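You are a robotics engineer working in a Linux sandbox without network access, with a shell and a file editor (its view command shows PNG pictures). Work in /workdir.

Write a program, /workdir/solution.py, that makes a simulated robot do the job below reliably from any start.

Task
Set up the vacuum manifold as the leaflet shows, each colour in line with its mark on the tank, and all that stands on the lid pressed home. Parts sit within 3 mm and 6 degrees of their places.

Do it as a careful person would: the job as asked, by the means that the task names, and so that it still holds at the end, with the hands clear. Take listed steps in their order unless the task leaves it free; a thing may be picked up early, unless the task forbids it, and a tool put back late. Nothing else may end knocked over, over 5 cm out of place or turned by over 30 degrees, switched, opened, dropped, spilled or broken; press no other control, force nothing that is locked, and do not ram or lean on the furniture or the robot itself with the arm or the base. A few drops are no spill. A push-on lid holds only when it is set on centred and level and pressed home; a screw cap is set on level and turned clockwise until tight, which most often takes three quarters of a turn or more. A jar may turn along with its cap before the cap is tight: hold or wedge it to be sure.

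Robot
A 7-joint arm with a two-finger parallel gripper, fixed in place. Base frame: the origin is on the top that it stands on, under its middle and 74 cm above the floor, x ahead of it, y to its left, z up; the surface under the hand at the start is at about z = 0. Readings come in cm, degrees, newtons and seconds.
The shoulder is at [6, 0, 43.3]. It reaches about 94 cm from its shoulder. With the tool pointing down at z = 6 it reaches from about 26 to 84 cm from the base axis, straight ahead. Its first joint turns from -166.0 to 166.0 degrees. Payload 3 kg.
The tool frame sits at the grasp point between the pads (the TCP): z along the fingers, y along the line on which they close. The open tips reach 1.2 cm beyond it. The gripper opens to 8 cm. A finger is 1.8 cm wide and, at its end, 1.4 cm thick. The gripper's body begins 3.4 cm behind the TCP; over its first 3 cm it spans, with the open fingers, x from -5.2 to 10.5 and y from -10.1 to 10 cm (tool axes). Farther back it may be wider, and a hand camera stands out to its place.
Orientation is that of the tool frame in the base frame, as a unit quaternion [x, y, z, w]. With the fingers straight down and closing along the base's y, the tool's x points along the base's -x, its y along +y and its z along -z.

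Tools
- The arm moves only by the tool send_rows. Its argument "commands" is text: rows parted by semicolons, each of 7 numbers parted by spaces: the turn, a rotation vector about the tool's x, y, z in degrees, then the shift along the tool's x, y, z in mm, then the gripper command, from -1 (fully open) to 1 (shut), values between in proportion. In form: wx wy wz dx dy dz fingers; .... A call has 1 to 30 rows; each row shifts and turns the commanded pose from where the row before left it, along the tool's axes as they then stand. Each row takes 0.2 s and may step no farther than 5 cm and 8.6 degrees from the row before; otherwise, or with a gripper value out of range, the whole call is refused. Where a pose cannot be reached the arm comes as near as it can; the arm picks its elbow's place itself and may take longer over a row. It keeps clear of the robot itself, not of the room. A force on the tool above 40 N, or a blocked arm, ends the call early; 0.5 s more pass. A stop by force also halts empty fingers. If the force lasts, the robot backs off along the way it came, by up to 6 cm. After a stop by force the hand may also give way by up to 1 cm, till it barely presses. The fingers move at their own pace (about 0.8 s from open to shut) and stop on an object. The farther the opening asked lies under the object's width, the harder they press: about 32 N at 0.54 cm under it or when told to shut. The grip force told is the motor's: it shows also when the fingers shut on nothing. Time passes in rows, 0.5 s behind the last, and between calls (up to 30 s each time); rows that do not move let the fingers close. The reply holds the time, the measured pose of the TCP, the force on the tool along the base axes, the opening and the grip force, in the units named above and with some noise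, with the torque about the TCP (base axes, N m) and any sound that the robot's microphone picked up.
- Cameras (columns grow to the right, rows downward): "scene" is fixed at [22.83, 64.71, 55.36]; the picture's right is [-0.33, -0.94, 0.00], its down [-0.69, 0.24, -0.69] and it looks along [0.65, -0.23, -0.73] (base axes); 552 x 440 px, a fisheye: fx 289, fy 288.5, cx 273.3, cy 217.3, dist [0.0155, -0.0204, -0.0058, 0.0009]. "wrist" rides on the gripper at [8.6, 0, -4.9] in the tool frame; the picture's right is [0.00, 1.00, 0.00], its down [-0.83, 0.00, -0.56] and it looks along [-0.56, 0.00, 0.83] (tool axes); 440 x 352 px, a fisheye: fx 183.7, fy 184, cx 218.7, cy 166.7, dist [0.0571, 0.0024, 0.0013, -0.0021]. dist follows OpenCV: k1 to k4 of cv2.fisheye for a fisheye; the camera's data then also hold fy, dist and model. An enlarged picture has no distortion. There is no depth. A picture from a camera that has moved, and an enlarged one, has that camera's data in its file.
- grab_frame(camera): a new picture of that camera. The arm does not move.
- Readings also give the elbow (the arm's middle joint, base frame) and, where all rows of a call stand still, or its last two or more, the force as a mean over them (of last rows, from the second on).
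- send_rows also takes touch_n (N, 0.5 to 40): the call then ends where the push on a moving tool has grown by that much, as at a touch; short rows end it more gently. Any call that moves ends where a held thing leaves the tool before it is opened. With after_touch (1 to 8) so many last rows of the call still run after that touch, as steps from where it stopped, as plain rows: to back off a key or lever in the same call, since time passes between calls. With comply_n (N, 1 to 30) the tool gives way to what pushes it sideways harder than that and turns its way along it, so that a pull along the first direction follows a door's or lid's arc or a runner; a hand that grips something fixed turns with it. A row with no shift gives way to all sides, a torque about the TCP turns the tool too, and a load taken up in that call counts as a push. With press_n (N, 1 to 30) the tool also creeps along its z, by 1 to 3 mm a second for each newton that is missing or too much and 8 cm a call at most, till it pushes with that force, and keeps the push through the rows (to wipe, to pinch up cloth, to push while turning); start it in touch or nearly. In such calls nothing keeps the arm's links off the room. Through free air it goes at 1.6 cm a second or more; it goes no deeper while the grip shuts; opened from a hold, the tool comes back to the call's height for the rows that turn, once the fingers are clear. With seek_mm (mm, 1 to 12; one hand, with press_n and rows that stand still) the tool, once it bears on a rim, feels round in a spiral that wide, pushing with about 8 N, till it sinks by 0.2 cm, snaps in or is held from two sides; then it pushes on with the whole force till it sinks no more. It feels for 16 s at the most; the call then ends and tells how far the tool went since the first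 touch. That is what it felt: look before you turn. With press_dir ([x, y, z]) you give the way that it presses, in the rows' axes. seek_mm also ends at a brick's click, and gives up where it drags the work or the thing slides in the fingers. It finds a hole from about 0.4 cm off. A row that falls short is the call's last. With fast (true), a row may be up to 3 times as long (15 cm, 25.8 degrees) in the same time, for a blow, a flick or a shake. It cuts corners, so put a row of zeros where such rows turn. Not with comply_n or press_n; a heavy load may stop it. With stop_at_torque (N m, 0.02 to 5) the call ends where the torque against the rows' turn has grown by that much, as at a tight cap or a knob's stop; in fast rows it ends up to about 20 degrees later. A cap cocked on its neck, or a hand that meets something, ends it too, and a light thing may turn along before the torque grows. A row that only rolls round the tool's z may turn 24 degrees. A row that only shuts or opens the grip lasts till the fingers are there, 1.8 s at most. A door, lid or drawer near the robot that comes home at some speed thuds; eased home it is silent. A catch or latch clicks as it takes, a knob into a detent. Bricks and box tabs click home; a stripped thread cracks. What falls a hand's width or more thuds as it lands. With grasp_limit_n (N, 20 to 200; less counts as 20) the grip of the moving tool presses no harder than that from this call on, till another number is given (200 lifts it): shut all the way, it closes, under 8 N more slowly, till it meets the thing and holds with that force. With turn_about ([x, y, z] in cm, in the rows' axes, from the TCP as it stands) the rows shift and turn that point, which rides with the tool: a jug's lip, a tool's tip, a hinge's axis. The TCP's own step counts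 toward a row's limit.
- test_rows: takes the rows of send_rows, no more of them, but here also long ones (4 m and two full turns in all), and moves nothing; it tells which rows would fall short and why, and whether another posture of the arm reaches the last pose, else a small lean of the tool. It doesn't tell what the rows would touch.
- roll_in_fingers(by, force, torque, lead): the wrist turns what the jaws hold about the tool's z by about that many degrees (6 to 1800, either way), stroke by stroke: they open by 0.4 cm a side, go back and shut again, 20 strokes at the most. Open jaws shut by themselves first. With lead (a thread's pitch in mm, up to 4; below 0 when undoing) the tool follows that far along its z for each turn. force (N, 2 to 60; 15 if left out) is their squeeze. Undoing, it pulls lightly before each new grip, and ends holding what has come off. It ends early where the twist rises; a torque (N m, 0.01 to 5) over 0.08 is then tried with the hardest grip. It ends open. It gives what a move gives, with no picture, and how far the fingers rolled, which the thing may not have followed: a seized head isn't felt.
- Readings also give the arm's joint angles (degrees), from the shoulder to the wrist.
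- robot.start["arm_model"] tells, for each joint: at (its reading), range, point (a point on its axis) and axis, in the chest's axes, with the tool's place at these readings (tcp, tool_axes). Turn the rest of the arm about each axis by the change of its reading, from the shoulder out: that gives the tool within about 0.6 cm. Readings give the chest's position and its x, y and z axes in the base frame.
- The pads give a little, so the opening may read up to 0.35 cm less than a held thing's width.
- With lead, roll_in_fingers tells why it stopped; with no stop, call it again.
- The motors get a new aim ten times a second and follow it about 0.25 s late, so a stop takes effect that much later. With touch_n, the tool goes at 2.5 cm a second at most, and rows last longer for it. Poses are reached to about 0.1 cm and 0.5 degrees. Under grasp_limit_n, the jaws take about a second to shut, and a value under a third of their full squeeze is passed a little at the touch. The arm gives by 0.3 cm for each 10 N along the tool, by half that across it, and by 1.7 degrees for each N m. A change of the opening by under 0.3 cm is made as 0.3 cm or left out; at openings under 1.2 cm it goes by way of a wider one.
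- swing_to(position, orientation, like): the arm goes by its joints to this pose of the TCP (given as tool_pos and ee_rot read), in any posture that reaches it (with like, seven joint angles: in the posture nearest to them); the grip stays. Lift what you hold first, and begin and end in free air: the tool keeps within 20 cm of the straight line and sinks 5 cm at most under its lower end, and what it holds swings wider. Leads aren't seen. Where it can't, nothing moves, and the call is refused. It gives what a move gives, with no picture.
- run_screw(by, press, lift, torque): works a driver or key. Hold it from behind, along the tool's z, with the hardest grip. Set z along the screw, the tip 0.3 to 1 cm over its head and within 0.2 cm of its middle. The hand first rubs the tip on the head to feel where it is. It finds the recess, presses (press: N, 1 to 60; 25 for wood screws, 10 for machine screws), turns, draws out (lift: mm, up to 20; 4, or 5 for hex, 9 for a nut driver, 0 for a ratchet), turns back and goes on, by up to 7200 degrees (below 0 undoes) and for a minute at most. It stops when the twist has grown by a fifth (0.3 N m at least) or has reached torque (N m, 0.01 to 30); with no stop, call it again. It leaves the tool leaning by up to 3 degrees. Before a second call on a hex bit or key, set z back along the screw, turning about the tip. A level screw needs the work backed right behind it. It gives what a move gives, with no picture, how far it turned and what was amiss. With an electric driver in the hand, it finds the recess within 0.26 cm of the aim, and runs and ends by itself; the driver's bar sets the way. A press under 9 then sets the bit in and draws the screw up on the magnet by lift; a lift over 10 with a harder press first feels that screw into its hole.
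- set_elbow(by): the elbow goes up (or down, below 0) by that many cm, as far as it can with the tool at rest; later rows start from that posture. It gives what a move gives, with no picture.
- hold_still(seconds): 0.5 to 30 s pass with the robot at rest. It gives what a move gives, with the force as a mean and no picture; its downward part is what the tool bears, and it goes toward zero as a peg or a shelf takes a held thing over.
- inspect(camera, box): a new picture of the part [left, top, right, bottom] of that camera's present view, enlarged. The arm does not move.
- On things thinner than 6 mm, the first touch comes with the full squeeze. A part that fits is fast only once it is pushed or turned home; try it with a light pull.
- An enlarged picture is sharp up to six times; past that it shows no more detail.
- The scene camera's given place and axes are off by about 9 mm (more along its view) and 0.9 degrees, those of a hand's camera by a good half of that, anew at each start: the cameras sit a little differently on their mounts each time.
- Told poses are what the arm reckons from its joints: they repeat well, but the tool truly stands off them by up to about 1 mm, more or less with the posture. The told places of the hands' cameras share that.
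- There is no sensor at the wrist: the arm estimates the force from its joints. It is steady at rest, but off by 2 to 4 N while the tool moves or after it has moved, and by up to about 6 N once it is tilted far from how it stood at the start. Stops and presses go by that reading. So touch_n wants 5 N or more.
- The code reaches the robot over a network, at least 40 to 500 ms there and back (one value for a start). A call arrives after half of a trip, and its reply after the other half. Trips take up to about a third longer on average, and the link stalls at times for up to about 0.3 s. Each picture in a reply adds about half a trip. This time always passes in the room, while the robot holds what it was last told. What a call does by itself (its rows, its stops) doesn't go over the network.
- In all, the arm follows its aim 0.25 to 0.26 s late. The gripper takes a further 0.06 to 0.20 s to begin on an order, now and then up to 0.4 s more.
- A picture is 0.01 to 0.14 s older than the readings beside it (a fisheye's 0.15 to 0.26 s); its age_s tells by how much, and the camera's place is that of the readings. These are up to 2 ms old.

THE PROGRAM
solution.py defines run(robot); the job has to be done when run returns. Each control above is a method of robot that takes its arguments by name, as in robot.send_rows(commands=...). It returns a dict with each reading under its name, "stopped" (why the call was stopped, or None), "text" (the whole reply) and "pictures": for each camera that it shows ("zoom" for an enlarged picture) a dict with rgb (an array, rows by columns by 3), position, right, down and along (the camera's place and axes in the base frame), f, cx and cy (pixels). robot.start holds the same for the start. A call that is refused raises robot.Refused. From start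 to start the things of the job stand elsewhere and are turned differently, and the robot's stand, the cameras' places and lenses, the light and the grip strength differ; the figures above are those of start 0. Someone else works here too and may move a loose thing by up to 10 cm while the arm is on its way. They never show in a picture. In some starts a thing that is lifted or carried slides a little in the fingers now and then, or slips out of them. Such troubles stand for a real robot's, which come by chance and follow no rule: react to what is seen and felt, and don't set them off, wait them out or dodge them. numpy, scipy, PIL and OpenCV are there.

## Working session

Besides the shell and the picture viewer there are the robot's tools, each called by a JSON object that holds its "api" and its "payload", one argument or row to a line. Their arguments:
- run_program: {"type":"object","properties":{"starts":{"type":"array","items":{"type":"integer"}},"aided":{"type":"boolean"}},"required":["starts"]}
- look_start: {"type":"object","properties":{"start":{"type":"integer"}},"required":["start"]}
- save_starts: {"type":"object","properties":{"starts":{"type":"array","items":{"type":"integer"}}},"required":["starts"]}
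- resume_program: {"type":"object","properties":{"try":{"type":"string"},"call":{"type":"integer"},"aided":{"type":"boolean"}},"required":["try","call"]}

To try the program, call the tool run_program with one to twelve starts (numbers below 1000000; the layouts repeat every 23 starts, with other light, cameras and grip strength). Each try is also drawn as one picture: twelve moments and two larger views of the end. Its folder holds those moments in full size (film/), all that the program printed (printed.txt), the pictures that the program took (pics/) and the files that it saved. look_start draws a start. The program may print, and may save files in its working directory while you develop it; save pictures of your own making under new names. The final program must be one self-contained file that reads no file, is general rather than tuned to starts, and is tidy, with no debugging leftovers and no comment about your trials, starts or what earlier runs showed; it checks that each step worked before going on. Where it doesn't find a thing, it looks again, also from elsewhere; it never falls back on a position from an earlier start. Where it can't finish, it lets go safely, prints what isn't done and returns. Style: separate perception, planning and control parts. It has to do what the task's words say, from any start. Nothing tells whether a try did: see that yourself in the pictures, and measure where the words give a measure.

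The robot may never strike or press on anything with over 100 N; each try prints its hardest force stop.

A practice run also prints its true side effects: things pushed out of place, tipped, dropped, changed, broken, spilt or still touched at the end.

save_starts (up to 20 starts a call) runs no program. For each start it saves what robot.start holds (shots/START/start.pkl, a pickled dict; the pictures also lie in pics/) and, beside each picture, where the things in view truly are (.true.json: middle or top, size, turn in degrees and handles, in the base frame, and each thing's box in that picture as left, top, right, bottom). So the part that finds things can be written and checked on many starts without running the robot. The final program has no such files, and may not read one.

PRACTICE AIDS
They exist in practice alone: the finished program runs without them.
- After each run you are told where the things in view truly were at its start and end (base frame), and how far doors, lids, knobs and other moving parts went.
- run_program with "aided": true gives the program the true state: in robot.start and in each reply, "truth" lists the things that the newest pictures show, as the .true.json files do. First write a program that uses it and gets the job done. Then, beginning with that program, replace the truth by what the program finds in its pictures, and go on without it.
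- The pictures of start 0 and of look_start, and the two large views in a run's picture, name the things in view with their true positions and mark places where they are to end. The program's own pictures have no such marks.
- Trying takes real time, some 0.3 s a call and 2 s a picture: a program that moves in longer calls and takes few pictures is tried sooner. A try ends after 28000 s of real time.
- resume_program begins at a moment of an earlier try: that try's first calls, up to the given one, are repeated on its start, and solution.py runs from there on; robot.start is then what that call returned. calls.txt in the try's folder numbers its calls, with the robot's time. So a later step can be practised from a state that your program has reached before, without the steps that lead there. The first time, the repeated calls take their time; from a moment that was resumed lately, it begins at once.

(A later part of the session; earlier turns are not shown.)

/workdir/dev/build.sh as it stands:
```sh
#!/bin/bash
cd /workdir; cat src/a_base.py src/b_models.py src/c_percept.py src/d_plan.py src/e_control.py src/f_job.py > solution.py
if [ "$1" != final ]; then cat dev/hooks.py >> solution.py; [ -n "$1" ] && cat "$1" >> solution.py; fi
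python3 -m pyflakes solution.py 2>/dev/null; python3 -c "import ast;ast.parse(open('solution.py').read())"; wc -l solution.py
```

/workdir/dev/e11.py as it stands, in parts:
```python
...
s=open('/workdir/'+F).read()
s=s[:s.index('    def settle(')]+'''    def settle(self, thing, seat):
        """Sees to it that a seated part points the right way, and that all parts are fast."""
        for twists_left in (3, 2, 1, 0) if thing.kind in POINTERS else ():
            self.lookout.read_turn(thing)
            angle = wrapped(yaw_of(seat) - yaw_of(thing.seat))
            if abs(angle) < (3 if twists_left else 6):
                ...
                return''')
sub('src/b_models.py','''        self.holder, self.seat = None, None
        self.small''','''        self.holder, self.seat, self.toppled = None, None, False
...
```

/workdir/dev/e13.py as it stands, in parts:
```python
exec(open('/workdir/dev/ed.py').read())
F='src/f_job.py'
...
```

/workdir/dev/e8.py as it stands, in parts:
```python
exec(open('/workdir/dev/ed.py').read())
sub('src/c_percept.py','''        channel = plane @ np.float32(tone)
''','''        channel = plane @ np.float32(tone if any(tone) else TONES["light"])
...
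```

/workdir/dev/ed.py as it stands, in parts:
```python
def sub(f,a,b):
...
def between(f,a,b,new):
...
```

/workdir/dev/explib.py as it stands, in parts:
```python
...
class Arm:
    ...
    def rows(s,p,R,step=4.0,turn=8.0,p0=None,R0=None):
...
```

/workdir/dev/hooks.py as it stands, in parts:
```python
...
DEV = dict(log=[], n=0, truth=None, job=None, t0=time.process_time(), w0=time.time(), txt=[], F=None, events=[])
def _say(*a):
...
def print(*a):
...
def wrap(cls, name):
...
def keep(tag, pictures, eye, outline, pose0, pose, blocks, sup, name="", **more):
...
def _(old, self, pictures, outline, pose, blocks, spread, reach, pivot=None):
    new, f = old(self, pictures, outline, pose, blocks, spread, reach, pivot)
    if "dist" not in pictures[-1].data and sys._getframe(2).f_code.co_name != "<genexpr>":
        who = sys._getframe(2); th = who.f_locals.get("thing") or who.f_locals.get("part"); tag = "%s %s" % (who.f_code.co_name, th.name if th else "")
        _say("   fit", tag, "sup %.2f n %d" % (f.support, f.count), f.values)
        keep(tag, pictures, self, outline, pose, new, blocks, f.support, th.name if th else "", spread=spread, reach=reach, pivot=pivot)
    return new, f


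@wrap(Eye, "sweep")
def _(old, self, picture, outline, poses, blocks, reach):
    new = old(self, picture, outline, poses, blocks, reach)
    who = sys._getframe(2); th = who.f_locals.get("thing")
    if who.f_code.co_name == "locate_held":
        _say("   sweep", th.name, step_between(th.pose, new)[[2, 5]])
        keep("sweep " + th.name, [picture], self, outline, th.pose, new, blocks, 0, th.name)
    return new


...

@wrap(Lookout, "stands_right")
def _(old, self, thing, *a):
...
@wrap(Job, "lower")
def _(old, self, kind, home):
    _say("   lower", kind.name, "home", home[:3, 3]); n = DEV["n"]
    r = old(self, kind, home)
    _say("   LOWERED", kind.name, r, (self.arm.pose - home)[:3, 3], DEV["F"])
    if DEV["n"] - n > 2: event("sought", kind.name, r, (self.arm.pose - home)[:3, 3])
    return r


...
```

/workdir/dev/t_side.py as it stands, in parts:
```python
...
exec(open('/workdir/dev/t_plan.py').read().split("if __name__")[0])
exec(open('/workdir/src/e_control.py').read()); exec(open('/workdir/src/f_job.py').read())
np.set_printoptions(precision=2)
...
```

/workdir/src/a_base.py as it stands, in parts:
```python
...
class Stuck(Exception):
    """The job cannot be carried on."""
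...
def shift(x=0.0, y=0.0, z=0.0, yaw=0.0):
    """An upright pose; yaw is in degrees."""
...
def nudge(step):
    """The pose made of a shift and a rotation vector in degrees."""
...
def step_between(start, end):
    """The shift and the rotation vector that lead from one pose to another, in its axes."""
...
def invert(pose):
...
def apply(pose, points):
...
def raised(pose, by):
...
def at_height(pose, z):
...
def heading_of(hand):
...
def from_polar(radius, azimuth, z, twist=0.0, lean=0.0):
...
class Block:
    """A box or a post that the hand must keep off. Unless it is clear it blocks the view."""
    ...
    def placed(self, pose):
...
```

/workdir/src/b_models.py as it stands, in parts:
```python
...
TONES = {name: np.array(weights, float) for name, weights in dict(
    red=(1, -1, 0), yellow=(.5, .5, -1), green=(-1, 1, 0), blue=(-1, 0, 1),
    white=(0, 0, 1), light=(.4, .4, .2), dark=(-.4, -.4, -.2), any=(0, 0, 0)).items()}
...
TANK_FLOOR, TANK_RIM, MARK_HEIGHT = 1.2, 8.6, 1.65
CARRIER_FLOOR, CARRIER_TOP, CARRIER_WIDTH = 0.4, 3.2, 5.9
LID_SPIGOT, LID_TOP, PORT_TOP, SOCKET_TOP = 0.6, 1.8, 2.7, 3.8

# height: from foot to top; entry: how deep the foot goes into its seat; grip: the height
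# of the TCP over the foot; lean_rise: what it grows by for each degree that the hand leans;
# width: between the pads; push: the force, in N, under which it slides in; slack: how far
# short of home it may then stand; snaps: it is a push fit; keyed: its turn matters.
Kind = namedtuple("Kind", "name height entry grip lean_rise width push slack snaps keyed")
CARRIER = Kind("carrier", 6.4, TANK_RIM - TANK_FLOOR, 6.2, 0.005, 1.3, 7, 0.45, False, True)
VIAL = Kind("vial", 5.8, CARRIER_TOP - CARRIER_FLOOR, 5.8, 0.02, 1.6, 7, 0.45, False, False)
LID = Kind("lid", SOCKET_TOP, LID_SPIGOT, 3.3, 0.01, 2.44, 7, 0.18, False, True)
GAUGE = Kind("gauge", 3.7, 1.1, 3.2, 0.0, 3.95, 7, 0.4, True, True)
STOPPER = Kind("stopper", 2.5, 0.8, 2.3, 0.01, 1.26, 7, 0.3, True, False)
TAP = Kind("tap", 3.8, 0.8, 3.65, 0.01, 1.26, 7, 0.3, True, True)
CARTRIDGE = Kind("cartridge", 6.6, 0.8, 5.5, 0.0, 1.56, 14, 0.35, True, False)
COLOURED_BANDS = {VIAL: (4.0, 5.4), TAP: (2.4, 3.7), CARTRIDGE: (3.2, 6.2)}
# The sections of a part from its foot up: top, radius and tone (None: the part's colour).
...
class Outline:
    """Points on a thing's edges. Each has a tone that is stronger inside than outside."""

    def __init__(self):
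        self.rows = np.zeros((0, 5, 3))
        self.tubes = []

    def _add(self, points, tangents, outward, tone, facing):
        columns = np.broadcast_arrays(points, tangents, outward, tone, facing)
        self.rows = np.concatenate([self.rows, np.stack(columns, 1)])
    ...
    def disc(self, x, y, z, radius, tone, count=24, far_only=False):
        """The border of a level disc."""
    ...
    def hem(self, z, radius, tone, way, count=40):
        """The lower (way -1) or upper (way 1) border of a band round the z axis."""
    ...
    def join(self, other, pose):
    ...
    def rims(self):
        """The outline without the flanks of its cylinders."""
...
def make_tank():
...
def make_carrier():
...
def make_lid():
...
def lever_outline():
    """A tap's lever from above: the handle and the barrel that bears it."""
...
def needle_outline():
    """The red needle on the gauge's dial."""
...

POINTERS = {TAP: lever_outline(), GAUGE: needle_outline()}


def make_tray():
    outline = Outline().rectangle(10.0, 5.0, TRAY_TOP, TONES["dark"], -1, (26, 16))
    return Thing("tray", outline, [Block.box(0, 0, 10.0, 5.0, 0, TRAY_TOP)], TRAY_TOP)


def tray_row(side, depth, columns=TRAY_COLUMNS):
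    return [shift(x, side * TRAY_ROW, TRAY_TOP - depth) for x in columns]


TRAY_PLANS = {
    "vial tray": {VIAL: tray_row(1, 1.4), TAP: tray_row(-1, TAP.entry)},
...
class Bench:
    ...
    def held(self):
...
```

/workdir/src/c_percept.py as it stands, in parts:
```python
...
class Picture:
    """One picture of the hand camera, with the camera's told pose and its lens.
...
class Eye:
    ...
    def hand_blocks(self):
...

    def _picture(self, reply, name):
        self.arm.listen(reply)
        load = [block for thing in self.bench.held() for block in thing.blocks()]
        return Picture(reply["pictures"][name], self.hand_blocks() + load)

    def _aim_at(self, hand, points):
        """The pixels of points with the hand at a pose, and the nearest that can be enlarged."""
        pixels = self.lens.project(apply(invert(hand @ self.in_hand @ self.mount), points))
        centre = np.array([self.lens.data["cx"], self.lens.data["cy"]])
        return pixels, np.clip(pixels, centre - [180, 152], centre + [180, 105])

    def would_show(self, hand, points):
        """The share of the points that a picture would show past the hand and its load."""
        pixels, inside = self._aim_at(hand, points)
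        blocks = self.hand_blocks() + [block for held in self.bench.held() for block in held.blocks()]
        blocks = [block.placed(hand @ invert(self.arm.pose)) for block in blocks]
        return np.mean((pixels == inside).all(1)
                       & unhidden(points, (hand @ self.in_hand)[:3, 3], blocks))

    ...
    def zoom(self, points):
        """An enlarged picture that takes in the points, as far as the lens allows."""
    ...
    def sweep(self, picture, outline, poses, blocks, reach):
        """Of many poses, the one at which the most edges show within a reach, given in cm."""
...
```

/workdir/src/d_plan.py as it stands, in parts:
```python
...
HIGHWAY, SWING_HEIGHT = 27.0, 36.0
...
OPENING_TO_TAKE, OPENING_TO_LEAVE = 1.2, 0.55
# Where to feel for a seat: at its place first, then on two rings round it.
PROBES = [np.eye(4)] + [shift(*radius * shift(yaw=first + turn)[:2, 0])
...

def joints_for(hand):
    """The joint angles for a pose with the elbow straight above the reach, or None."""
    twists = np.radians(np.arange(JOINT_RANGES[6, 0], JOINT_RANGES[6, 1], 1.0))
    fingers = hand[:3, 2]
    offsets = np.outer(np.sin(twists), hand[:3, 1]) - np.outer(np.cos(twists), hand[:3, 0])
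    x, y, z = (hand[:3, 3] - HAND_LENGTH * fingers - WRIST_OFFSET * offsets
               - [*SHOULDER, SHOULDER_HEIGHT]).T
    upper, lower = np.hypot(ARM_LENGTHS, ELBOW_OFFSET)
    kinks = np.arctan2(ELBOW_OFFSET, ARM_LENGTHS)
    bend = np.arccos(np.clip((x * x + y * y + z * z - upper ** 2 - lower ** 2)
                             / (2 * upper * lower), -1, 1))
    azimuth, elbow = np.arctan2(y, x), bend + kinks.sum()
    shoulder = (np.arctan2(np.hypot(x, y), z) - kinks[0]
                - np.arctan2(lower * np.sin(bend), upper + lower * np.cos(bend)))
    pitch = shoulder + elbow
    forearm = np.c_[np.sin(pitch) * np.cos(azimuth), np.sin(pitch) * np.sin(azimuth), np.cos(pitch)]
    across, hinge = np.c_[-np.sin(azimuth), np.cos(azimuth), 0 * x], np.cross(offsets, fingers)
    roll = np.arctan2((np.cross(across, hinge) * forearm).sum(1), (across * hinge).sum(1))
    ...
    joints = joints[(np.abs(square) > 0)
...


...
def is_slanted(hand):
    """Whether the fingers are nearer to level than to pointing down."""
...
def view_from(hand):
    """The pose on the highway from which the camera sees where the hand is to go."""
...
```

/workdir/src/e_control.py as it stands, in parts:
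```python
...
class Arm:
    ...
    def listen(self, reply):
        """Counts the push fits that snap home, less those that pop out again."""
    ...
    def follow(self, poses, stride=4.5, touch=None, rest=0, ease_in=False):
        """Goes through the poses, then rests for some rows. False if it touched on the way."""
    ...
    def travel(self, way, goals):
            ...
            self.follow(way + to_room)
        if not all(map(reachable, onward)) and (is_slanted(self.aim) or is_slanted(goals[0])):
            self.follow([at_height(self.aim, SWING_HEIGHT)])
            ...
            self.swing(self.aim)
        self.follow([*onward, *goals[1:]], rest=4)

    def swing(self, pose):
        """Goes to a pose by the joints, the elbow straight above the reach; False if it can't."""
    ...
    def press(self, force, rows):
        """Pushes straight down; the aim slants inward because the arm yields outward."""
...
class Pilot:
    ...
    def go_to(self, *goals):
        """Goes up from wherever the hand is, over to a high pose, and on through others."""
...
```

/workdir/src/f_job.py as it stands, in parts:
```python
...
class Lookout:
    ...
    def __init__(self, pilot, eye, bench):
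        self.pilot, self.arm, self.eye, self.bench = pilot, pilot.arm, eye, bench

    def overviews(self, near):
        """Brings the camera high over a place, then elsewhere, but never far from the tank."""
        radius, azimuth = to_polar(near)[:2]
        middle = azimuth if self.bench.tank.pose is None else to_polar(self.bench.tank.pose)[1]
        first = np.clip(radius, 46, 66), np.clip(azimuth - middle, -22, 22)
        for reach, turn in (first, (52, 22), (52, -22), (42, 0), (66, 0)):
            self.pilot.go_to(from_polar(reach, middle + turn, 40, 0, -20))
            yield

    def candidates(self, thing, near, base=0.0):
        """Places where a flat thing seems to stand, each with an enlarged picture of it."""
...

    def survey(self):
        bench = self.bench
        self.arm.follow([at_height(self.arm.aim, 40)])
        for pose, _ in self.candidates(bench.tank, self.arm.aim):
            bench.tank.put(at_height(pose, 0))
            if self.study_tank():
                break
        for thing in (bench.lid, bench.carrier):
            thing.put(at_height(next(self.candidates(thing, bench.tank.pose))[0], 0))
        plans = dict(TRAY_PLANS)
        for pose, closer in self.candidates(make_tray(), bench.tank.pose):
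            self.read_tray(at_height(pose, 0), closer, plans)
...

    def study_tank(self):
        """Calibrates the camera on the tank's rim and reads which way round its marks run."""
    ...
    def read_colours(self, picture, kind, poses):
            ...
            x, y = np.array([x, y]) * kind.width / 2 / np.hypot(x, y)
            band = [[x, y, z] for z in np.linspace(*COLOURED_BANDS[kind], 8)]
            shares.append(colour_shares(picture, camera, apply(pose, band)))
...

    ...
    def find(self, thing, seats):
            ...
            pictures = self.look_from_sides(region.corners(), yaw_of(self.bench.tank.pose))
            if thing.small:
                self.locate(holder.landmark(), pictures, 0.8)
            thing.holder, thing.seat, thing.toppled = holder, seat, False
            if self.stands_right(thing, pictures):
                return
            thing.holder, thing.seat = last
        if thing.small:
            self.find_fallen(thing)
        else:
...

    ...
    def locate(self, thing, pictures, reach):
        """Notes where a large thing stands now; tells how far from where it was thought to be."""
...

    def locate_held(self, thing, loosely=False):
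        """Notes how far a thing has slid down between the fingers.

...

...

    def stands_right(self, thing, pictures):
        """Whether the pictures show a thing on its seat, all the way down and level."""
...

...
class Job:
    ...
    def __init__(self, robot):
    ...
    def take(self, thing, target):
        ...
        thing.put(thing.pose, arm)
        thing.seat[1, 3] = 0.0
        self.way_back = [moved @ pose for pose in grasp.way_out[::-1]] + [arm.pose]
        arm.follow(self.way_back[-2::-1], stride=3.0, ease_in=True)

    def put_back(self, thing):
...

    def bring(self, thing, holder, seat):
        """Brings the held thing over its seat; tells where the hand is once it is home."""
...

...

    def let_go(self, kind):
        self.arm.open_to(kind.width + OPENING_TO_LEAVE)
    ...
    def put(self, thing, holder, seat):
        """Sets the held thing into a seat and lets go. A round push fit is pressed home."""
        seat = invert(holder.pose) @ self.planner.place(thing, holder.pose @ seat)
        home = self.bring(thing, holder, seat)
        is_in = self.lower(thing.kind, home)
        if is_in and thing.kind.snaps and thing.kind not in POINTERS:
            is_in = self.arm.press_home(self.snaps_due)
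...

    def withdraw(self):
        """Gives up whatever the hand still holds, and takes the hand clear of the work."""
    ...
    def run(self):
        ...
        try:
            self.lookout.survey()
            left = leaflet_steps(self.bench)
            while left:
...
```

```bash
cd /workdir; cat dev/ed.py; cat > /tmp/e1.py <<'EOF'
exec(open('/workdir/dev/ed.py').read())
B,C,D,E,F=('src/%s.py'%n for n in ('b_models','c_percept','d_plan','e_control','f_job'))
# kinds: no push
between(B,"# height: from foot to top;","COLOURED_BANDS",'''# height: from foot to top; entry: how deep the foot goes into its seat; grip: the height
# of the TCP over the foot; lean_rise: what it grows by for each degree that the hand leans;
# width: between the pads; slack: how far short of home it may stand under a light push;
# snaps: it is a push fit; keyed: its turn matters.
Kind = namedtuple("Kind", "name height entry grip lean_rise width slack snaps keyed")
CARRIER = Kind("carrier", 6.4, TANK_RIM - TANK_FLOOR, 6.2, 0.005, 1.3, 0.45, False, True)
VIAL = Kind("vial", 5.8, CARRIER_TOP - CARRIER_FLOOR, 5.8, 0.02, 1.6, 0.45, False, False)
LID = Kind("lid", SOCKET_TOP, LID_SPIGOT, 3.3, 0.01, 2.44, 0.18, False, True)
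GAUGE = Kind("gauge", 3.7, 1.1, 3.2, 0.0, 3.95, 0.4, True, True)
STOPPER = Kind("stopper", 2.5, 0.8, 2.3, 0.01, 1.26, 0.3, True, False)
TAP = Kind("tap", 3.8, 0.8, 3.65, 0.01, 1.26, 0.3, True, True)
CARTRIDGE = Kind("cartridge", 6.6, 0.8, 5.5, 0.0, 1.56, 0.35, True, False)
''')
sub(B,'''POINTERS = {TAP: lever_outline(), GAUGE: needle_outline()}
''','''POINTERS = {TAP: lever_outline(), GAUGE: needle_outline()}


def close_outline(thing):
    """A thing's outline with the faint edges that show only when it is in the hand."""
    outline, tone = Outline().join(thing.outline, np.eye(4)), TONES["any"]
    if thing.kind is TAP:
        outline.hem(3.8, 0.63, tone, 1, 32)
    elif thing.kind is CARTRIDGE:
        outline.hem(6.5, 0.98, tone, -1, 32).hem(6.65, 0.98, tone, 1, 32)
        outline.disc(0, 0, 6.65, 0.98, tone, 32, True)
    return outline
''')
sub(C,"centre + [180, 105])","centre + [180, 125])")
sub(C,'''        blocks = self.hand_blocks() + [block for held in self.bench.held() for block in held.blocks()]
        blocks = [block.placed(hand @ invert(self.arm.pose)) for block in blocks]
''','''        blocks = [block.placed(hand @ invert(self.arm.pose)) for block in self._riders()]
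''')
sub(C,'''    def _picture(self, reply, name):
        self.arm.listen(reply)
        load = [block for thing in self.bench.held() for block in thing.blocks()]
        return Picture(reply["pictures"][name], self.hand_blocks() + load)
''','''    def _riders(self):
        return self.hand_blocks() + [block for held in self.bench.held() for block in held.blocks()]

    def _picture(self, reply, name):
        self.arm.listen(reply)
        return Picture(reply["pictures"][name], self._riders())
''')
between(D,"# Where to feel for a seat","\n\ndef joints_for",'''# Where a small part feels for its seat: along the pads, where they don't centre it.
PROBES = (0.0, 0.17, -0.17, 0.34, -0.34)
''')
between(E,"        if not all(map(reachable, onward))","        self.follow([*onward",'''        cramped = (is_slanted(self.aim) or is_slanted(goals[0])) and not all(map(reachable, onward))
        if cramped or abs(self.joints[2]) > 15 and not self.swing(self.aim):
            height = max(SWING_HEIGHT, goals[0][2, 3])
            self.follow([at_height(self.aim, height)])
            if self.swing(at_height(goals[0], height)):
                onward = goals[:1]
''')
sub(F,'''        self.pilot, self.arm, self.eye, self.bench = pilot, pilot.arm, eye, bench
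''','''        self.pilot, self.arm, self.eye, self.bench = pilot, pilot.arm, eye, bench
        self.tank_from_above = None  # the tank's pose as it was measured with the hand empty
        self.looks = None  # where the camera saw the held part when its seat was last known
''')
sub(F,'''            self.pilot.go_to(from_polar(reach, middle + turn, 40, 0, -20))
''','''            self.pilot.go_to(from_polar(reach, np.clip(middle + turn, -88, 88), 40, 0, -20))
''')
sub(F,'''        first = np.clip(radius, 46, 66), np.clip(azimuth - middle, -22, 22)
''','''        middle = np.clip(middle, -70, 70)
        first = np.clip(radius, 46, 66), np.clip(azimuth - middle, -22, 22)
''')
sub(F,"np.clip(middle + turn, -88, 88)","middle + turn")
sub(F,'''    def survey(self):
        bench = self.bench
        self.arm.follow([at_height(self.arm.aim, 40)])
        for pose, _ in self.candidates(bench.tank, self.arm.aim):
            bench.tank.put(at_height(pose, 0))
            if self.study_tank():
                break
''','''    def survey(self):
        """Finds all the things afresh."""
        bench = self.bench
        bench.forget()
        self.arm.follow([at_height(self.arm.aim, 40)])
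        for pose, _ in self.candidates(bench.tank, self.arm.aim):
            bench.tank.put(at_height(pose, 0))
            if self.study_tank():
                break
        self.tank_from_above = bench.tank.pose
''')
sub(B,'''    def __init__(self):
        self.tank, self.carrier, self.lid = make_tank(), make_carrier(), make_lid()
        self.trays = []
''','''    def __init__(self):
        self.forget()

    def forget(self):
        self.tank, self.carrier, self.lid = make_tank(), make_carrier(), make_lid()
''')
between(F,"    def locate_held(self","    def stands_right",'''    def see_held(self, thing, seat, tilts=(0,)):
        """Where a picture shows a held thing in the tool frame; it may have slid off its seat."""
        hand, outline, others = self.arm.pose, close_outline(thing), self.bench.blocks()
        turns = range(-30, 31) if thing.kind is LID else [0]
        poses = [hand @ nudge([0, 0, 0, 0, tilt, 0]) @ seat @ shift(0, 0, -by, turn) for by, tilt,
                 turn in itertools.product(np.arange(-0.14, 1.7, 0.07), tilts, turns)]
        corners = thing.corners(hand @ seat)
        picture = self.eye.zoom(np.r_[corners, corners - [0, 0, 1.7]])
        picture.riders = self.eye.hand_blocks()
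        pose = self.eye.sweep(picture, outline.rims(), poses, others + picture.riders, 0.055)
        tilt, reach = (3, 0.2) if thing.small else (1, 0.35)
        fitted, fit = self.eye.fit([picture], outline, pose, others + thing.blocks(pose),
                                   [0.05, 0.04, 0.2, 0.3, tilt, 1], reach, hand)
        return invert(hand) @ (fitted if fit.support > 0.3 else pose)

    def note_grip(self, part):
        self.looks = self.see_held(part, part.seat)

    def locate_held(self, thing, in_doubt=False):
        """Notes how a thing has slid and tilted between the fingers.

        A small part is placed more exactly by its grip than by a picture of it, so only the
        change in its looks counts, and only if it has plainly slid or is in doubt.
        """
        if not thing.small:
            thing.seat = self.see_held(thing, thing.seat)
            return
        looks = self.see_held(thing, self.looks, range(-10, 11, 2) if in_doubt else [0])
        change = step_between(np.eye(4), looks @ invert(self.looks)) * [1, 0, 1, 0, 1, 0]
        if in_doubt or change[2] > 0.17:
            thing.seat, self.looks = nudge(change) @ thing.seat, looks

    def beside_tank(self, hand):
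        """A pose on the highway, and two under it from which the load hides little of the tank."""
        tank, options = self.bench.tank, []
        rim = apply(tank.pose, tank.outline.rows[:, 0])
        for x, y, turn, z in itertools.product((0, -8, 8), (-16, -20, -24), range(-60, 61, 20),
                                               (HIGHWAY, 22)):
            aside = tank.pose @ shift(x, y, 0, turn) @ invert(tank.pose)
            views = [at_height(aside @ hand, height) for height in (HIGHWAY, z, z - 4)]
            if all(map(reachable, views)):
                shown = min(self.eye.would_show(view, rim) for view in views[1:])
                options.append((shown + 0.01 * (y + z - abs(x)) - 0.004 * abs(turn), views))
        if not options:
            raise Stuck("the camera cannot be brought beside the tank")
        return max(options, key=lambda option: option[0])[1]

    def prefer_view_from_above(self):
        """Goes back to the better measure of the tank if it has not moved since."""
        tank = self.bench.tank
        if np.abs(tank.corners(self.tank_from_above) - tank.corners()).max() < 0.35:
            tank.put(self.tank_from_above)

''')
sub(F,'''        thing.seat[1, 3] = 0.0
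''','''        thing.seat[1, 3] = 0.0
        if thing.small and not thing.toppled:
            self.lookout.note_grip(thing)
''')
between(F,"    def bring(self","    def let_go",'''    def bring_to_tank(self, thing, seat):
        """Looks at the tank past the held thing, then brings that over its seat in the tank."""
        tank, lookout = self.bench.tank, self.lookout
        before = tank.pose
        high, first, second = lookout.beside_tank(before @ seat @ invert(thing.seat))
        self.pilot.go_to(high, first)
        pictures = [self.eye.zoom(tank.corners())]
        lookout.locate(tank, pictures, 0.8)
        lookout.locate_held(thing)
        self.arm.follow([tank.pose @ invert(before) @ second], rest=3)
        lookout.locate(tank, pictures + [self.eye.zoom(tank.corners())], 0.25)
        if not self.missed:
            lookout.prefer_view_from_above()
        home = tank.pose @ seat @ invert(thing.seat)
        self.arm.follow([at_height(home, 21), raised(home, thing.kind.entry + 1.8)], rest=3)
        lookout.locate_held(thing)

    def bring_to_seat(self, part, holder, seat):
        """Brings the held part over its seat, looking at both from above and from close by."""
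        def home():
            return holder.pose @ seat @ invert(part.seat)

        landmark, before, view = holder.landmark(), holder.pose, view_from(home())
        region = Block(raised(before @ seat, part.kind.entry), [7, 7, 1]).corners()
        self.pilot.go_to(view)
        pictures = [self.eye.zoom(region)]
        self.lookout.locate(landmark, pictures, 0.8)
        if not part.toppled:
            self.lookout.locate_held(part, self.missed)
        self.arm.follow([holder.pose @ invert(before) @ view, at_height(home(), HIGHWAY),
                         raised(home(), part.kind.entry + 1.2)], rest=3)
        self.lookout.locate(landmark, pictures + [self.eye.zoom(region)], 0.25)
        if not part.toppled:
            self.lookout.locate_held(part)

    def lower(self, thing, home):
        """Lowers the held thing gently into its seat, if need be by feel; True if it went in."""
        arm, kind = self.arm, thing.kind
        along_pads = shift(yaw=heading_of(home))[:3, 0]
        for probe in PROBES if thing.small else PROBES[:1]:
            above = shift(*probe * along_pads) @ raised(home, kind.entry + 0.4)
            arm.follow([above], stride=1.0, rest=1)
            arm.aim = above
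            free = arm.follow([at_height(above, home[2, 3] - 0.5)],
                              stride=0.2 if kind.entry < 2 else 0.5, touch=7)
            if kind.slack < (arm.pose - home)[2, 3] < kind.entry - 0.3:
                arm.press(10, 5)
            if not (free and kind.snaps) and (arm.pose - home)[2, 3] < kind.slack + 0.1:
                return True
            arm.follow([above], stride=1.0)
        return False

''')
sub(F,'''        home = self.bring(thing, holder, seat)
        is_in = self.lower(thing.kind, home)
''','''        if thing.small:
            self.bring_to_seat(thing, holder, seat)
        else:
            self.bring_to_tank(thing, seat)
        home = holder.pose @ seat @ invert(thing.seat)
        is_in = self.lower(thing, home)
''')
sub(F,'''    def withdraw(self):''','''    def survey(self):
        for _ in range(3):
            try:
                return self.lookout.survey()
            except Trouble as trouble:
                print(f"Looking again, because {trouble}.")
        raise Stuck("the bench could not be surveyed")

    def withdraw(self):''')
sub(F,'''            self.lookout.survey()
            left =''','''            self.survey()
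            left =''')
EOF
python3 /tmp/e1.py; grep -n "trays" src/*.py; grep -h "LOWERED\|stopped in row" runs/018_start3[1-3]/log.txt | grep -B1 -E "LOWERED (lid|tap|stopper|gauge)" | cut -c1-130 | head -40
```

```text
def sub(f,a,b):
    f='/workdir/'+f; s=open(f).read(); assert s.count(a)==1,(f,a,s.count(a)); open(f,'w').write(s.replace(a,b))
def between(f,a,b,new):
    f='/workdir/'+f; s=open(f).read(); i=s.index(a); j=s.index(b,i+1); open(f,'w').write(s[:i]+new+s[j:])
src/f_job.py:158:        """Searches the table and the trays round the place where a small part was lost."""
[125 218]       ~  ['stopped in row 7: TOUCH'] [24.15, -52.31, 11.57] F [0.5, 1.1, -0.2] op 2.59
[125 218]    LOWERED lid True [ 0.07 -0.02  0.16] [0.5, 1.1, -0.2]
[144 252]       ~  ['stopped in row 9: TOUCH'] [24.13, -52.33, 14.04] F [0.0, 0.9, 3.2] op 3.89
[144 252]    LOWERED gauge True [ 0.01 -0.05  0.21] [0.0, 0.9, 3.2]
[154 266]       ~  ['stopped in row 10: TOUCH'] [24.2, -52.35, 15.75] F [1.9, 0.6, 2.0] op 0.0
[172 295]    LOWERED stopper True [ 0.04 -0.05 -0.  ] [-2.2, 3.6, 7.4]
[191 326]       ~  ['stopped in row 8: TOUCH'] [17.35, -45.05, 12.2] F [0.5, 1.1, 2.2] op 1.2
[191 326]    LOWERED stopper True [0.06 0.05 0.04] [0.5, 1.1, 2.2]
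[211 360]       ~  ['stopped in row 8: TOUCH'] [28.98, -57.37, 13.61] F [0.5, -0.2, 2.5] op 1.22
[211 360]    LOWERED tap True [ 0.04 -0.11  0.11] [0.5, -0.2, 2.5]
[221 373]       ~  ['stopped in row 11: TOUCH'] [28.83, -57.29, 14.95] F [2.0, 2.6, 1.6] op 0.0
[238 401]    LOWERED tap True [ 0.03 -0.05  0.07] [0.8, 2.5, 7.4]
--
[266 445]       ~  ['stopped in row 8: TOUCH'] [21.76, -49.69, 13.63] F [2.3, 0.5, 0.6] op 1.22
[266 445]    LOWERED tap True [0.02 0.   0.07] [2.3, 0.5, 0.6]
--
[295 490]       ~  ['stopped in row 8: TOUCH'] [19.57, -47.46, 13.58] F [0.5, 0.5, 2.3] op 1.22
[295 490]    LOWERED tap True [ 0.06 -0.14  0.03] [0.5, 0.5, 2.3]
--
[125 212]       ~  ['stopped in row 7: TOUCH'] [52.1, 25.78, 11.36] F [-0.9, -2.3, -0.1] op 2.46
[125 212]    LOWERED lid True [ 0.04  0.02 -0.06] [-0.9, -2.3, -0.1]
[146 246]       ~  ['stopped in row 9: TOUCH'] [52.09, 25.72, 14.16] F [-2.3, -2.1, 1.7] op 3.89
[146 246]    LOWERED gauge True [-0.02 -0.03  0.16] [-2.3, -2.1, 1.7]
--
[174 291]       ~  ['stopped in row 8: TOUCH'] [60.2, 31.51, 12.18] F [-0.7, -2.8, 3.8] op 1.19
[174 291]    LOWERED stopper True [-0.02 -0.01  0.01] [-0.7, -2.8, 3.8]
[194 324]       ~  ['stopped in row 8: TOUCH'] [43.85, 19.9, 12.13] F [-1.5, -2.9, 2.3] op 1.22
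[194 324]    LOWERED stopper True [0.   0.09 0.06] [-1.5, -2.9, 2.3]
[212 353]       ~  ['stopped in row 8: TOUCH'] [57.54, 29.59, 13.65] F [-2.3, -1.5, 3.9] op 1.24
[212 353]    LOWERED tap True [0.05 0.02 0.09] [-2.3, -1.5, 3.9]
--
[239 394]       ~  ['stopped in row 8: TOUCH'] [54.93, 27.7, 13.7] F [-0.2, -2.5, 3.0] op 1.22
[239 394]    LOWERED tap True [0.03 0.03 0.15] [-0.2, -2.5, 3.0]
--
[267 435]       ~  ['stopped in row 8: TOUCH'] [49.13, 23.54, 13.63] F [-1.5, -1.4, 4.2] op 1.24
[267 435]    LOWERED tap True [0.06 0.05 0.05] [-1.5, -1.4, 4.2]
--
[294 476]       ~  ['stopped in row 8: TOUCH'] [46.42, 21.6, 13.63] F [-1.3, -1.4, 3.2] op 1.24
[294 476]    LOWERED tap True [-0.05  0.04  0.02] [-1.3, -1.4, 3.2]
```

```bash
cd /workdir; cat > /tmp/e2.py <<'EOF'
exec(open('/workdir/dev/ed.py').read())
F='src/f_job.py'; H='dev/hooks.py'
between(F,"            free = arm.follow([at_height(above","            arm.follow([above], stride=1.0)\n        return False",'''            arm.follow([at_height(above, home[2, 3] - 0.4)],
                       stride=0.2 if kind.entry < 2 else 0.5, touch=7)
            if kind.slack < (arm.pose - home)[2, 3] < kind.entry - 0.25:
                arm.press(10, 5)
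            short = (arm.pose - home)[2, 3]
            passed_by = kind.snaps and short < -0.3
            if short < kind.slack + 0.1 and not passed_by:
                return True
''')
between(H,"    if who.f_code.co_name == \"locate_held\":","    return new\n\n\n@wrap(Eye, \"calibrate\")",'''    if who.f_code.co_name == "see_held":
        keep("sweep " + th.name, [picture], self, outline, th.pose, new, blocks, 0, th.name)
''')
sub(H,'''def _(old, self, kind, home):
    _say("   lower", kind.name, "home", home[:3, 3]); n = DEV["n"]
    r = old(self, kind, home)
''','''def _(old, self, thing, home):
    kind = thing.kind; _say("   lower", kind.name, "home", home[:3, 3]); n = DEV["n"]
    r = old(self, thing, home)
''')
sub(H,'''@wrap(Lookout, "stands_right")''','''@wrap(Lookout, "see_held")
def _(old, self, thing, seat, *a):
    r = old(self, thing, seat, *a)
    _say("   SEE", sys._getframe(2).f_code.co_name, thing.name, "step", step_between(np.eye(4), r @ invert(seat)), "foot", (r - seat)[:3, 3])
    return r


@wrap(Lookout, "stands_right")''')
EOF
python3 /tmp/e2.py; dev/build.sh; cat dev/show.sh
```

```text
2018 solution.py
#!/bin/bash
f=/workdir/runs/$1/log.txt; [ -f $f ] || f=/workdir/runs/$1/printed.txt
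awk -v a=$2 -v b=$3 '{n=$1; gsub(/\[/,"",n); if ($0 ~ /^\[/) cur=n+0; if (cur>=a && cur<=b) print}' $f | sed "s/'stops so far: [0-9]*, the hardest at [0-9]* N',* *//; s/; the commanded pose.*'\]/]/" | grep -v "send_rows \[\]" | cut -c1-${4:-175}
```

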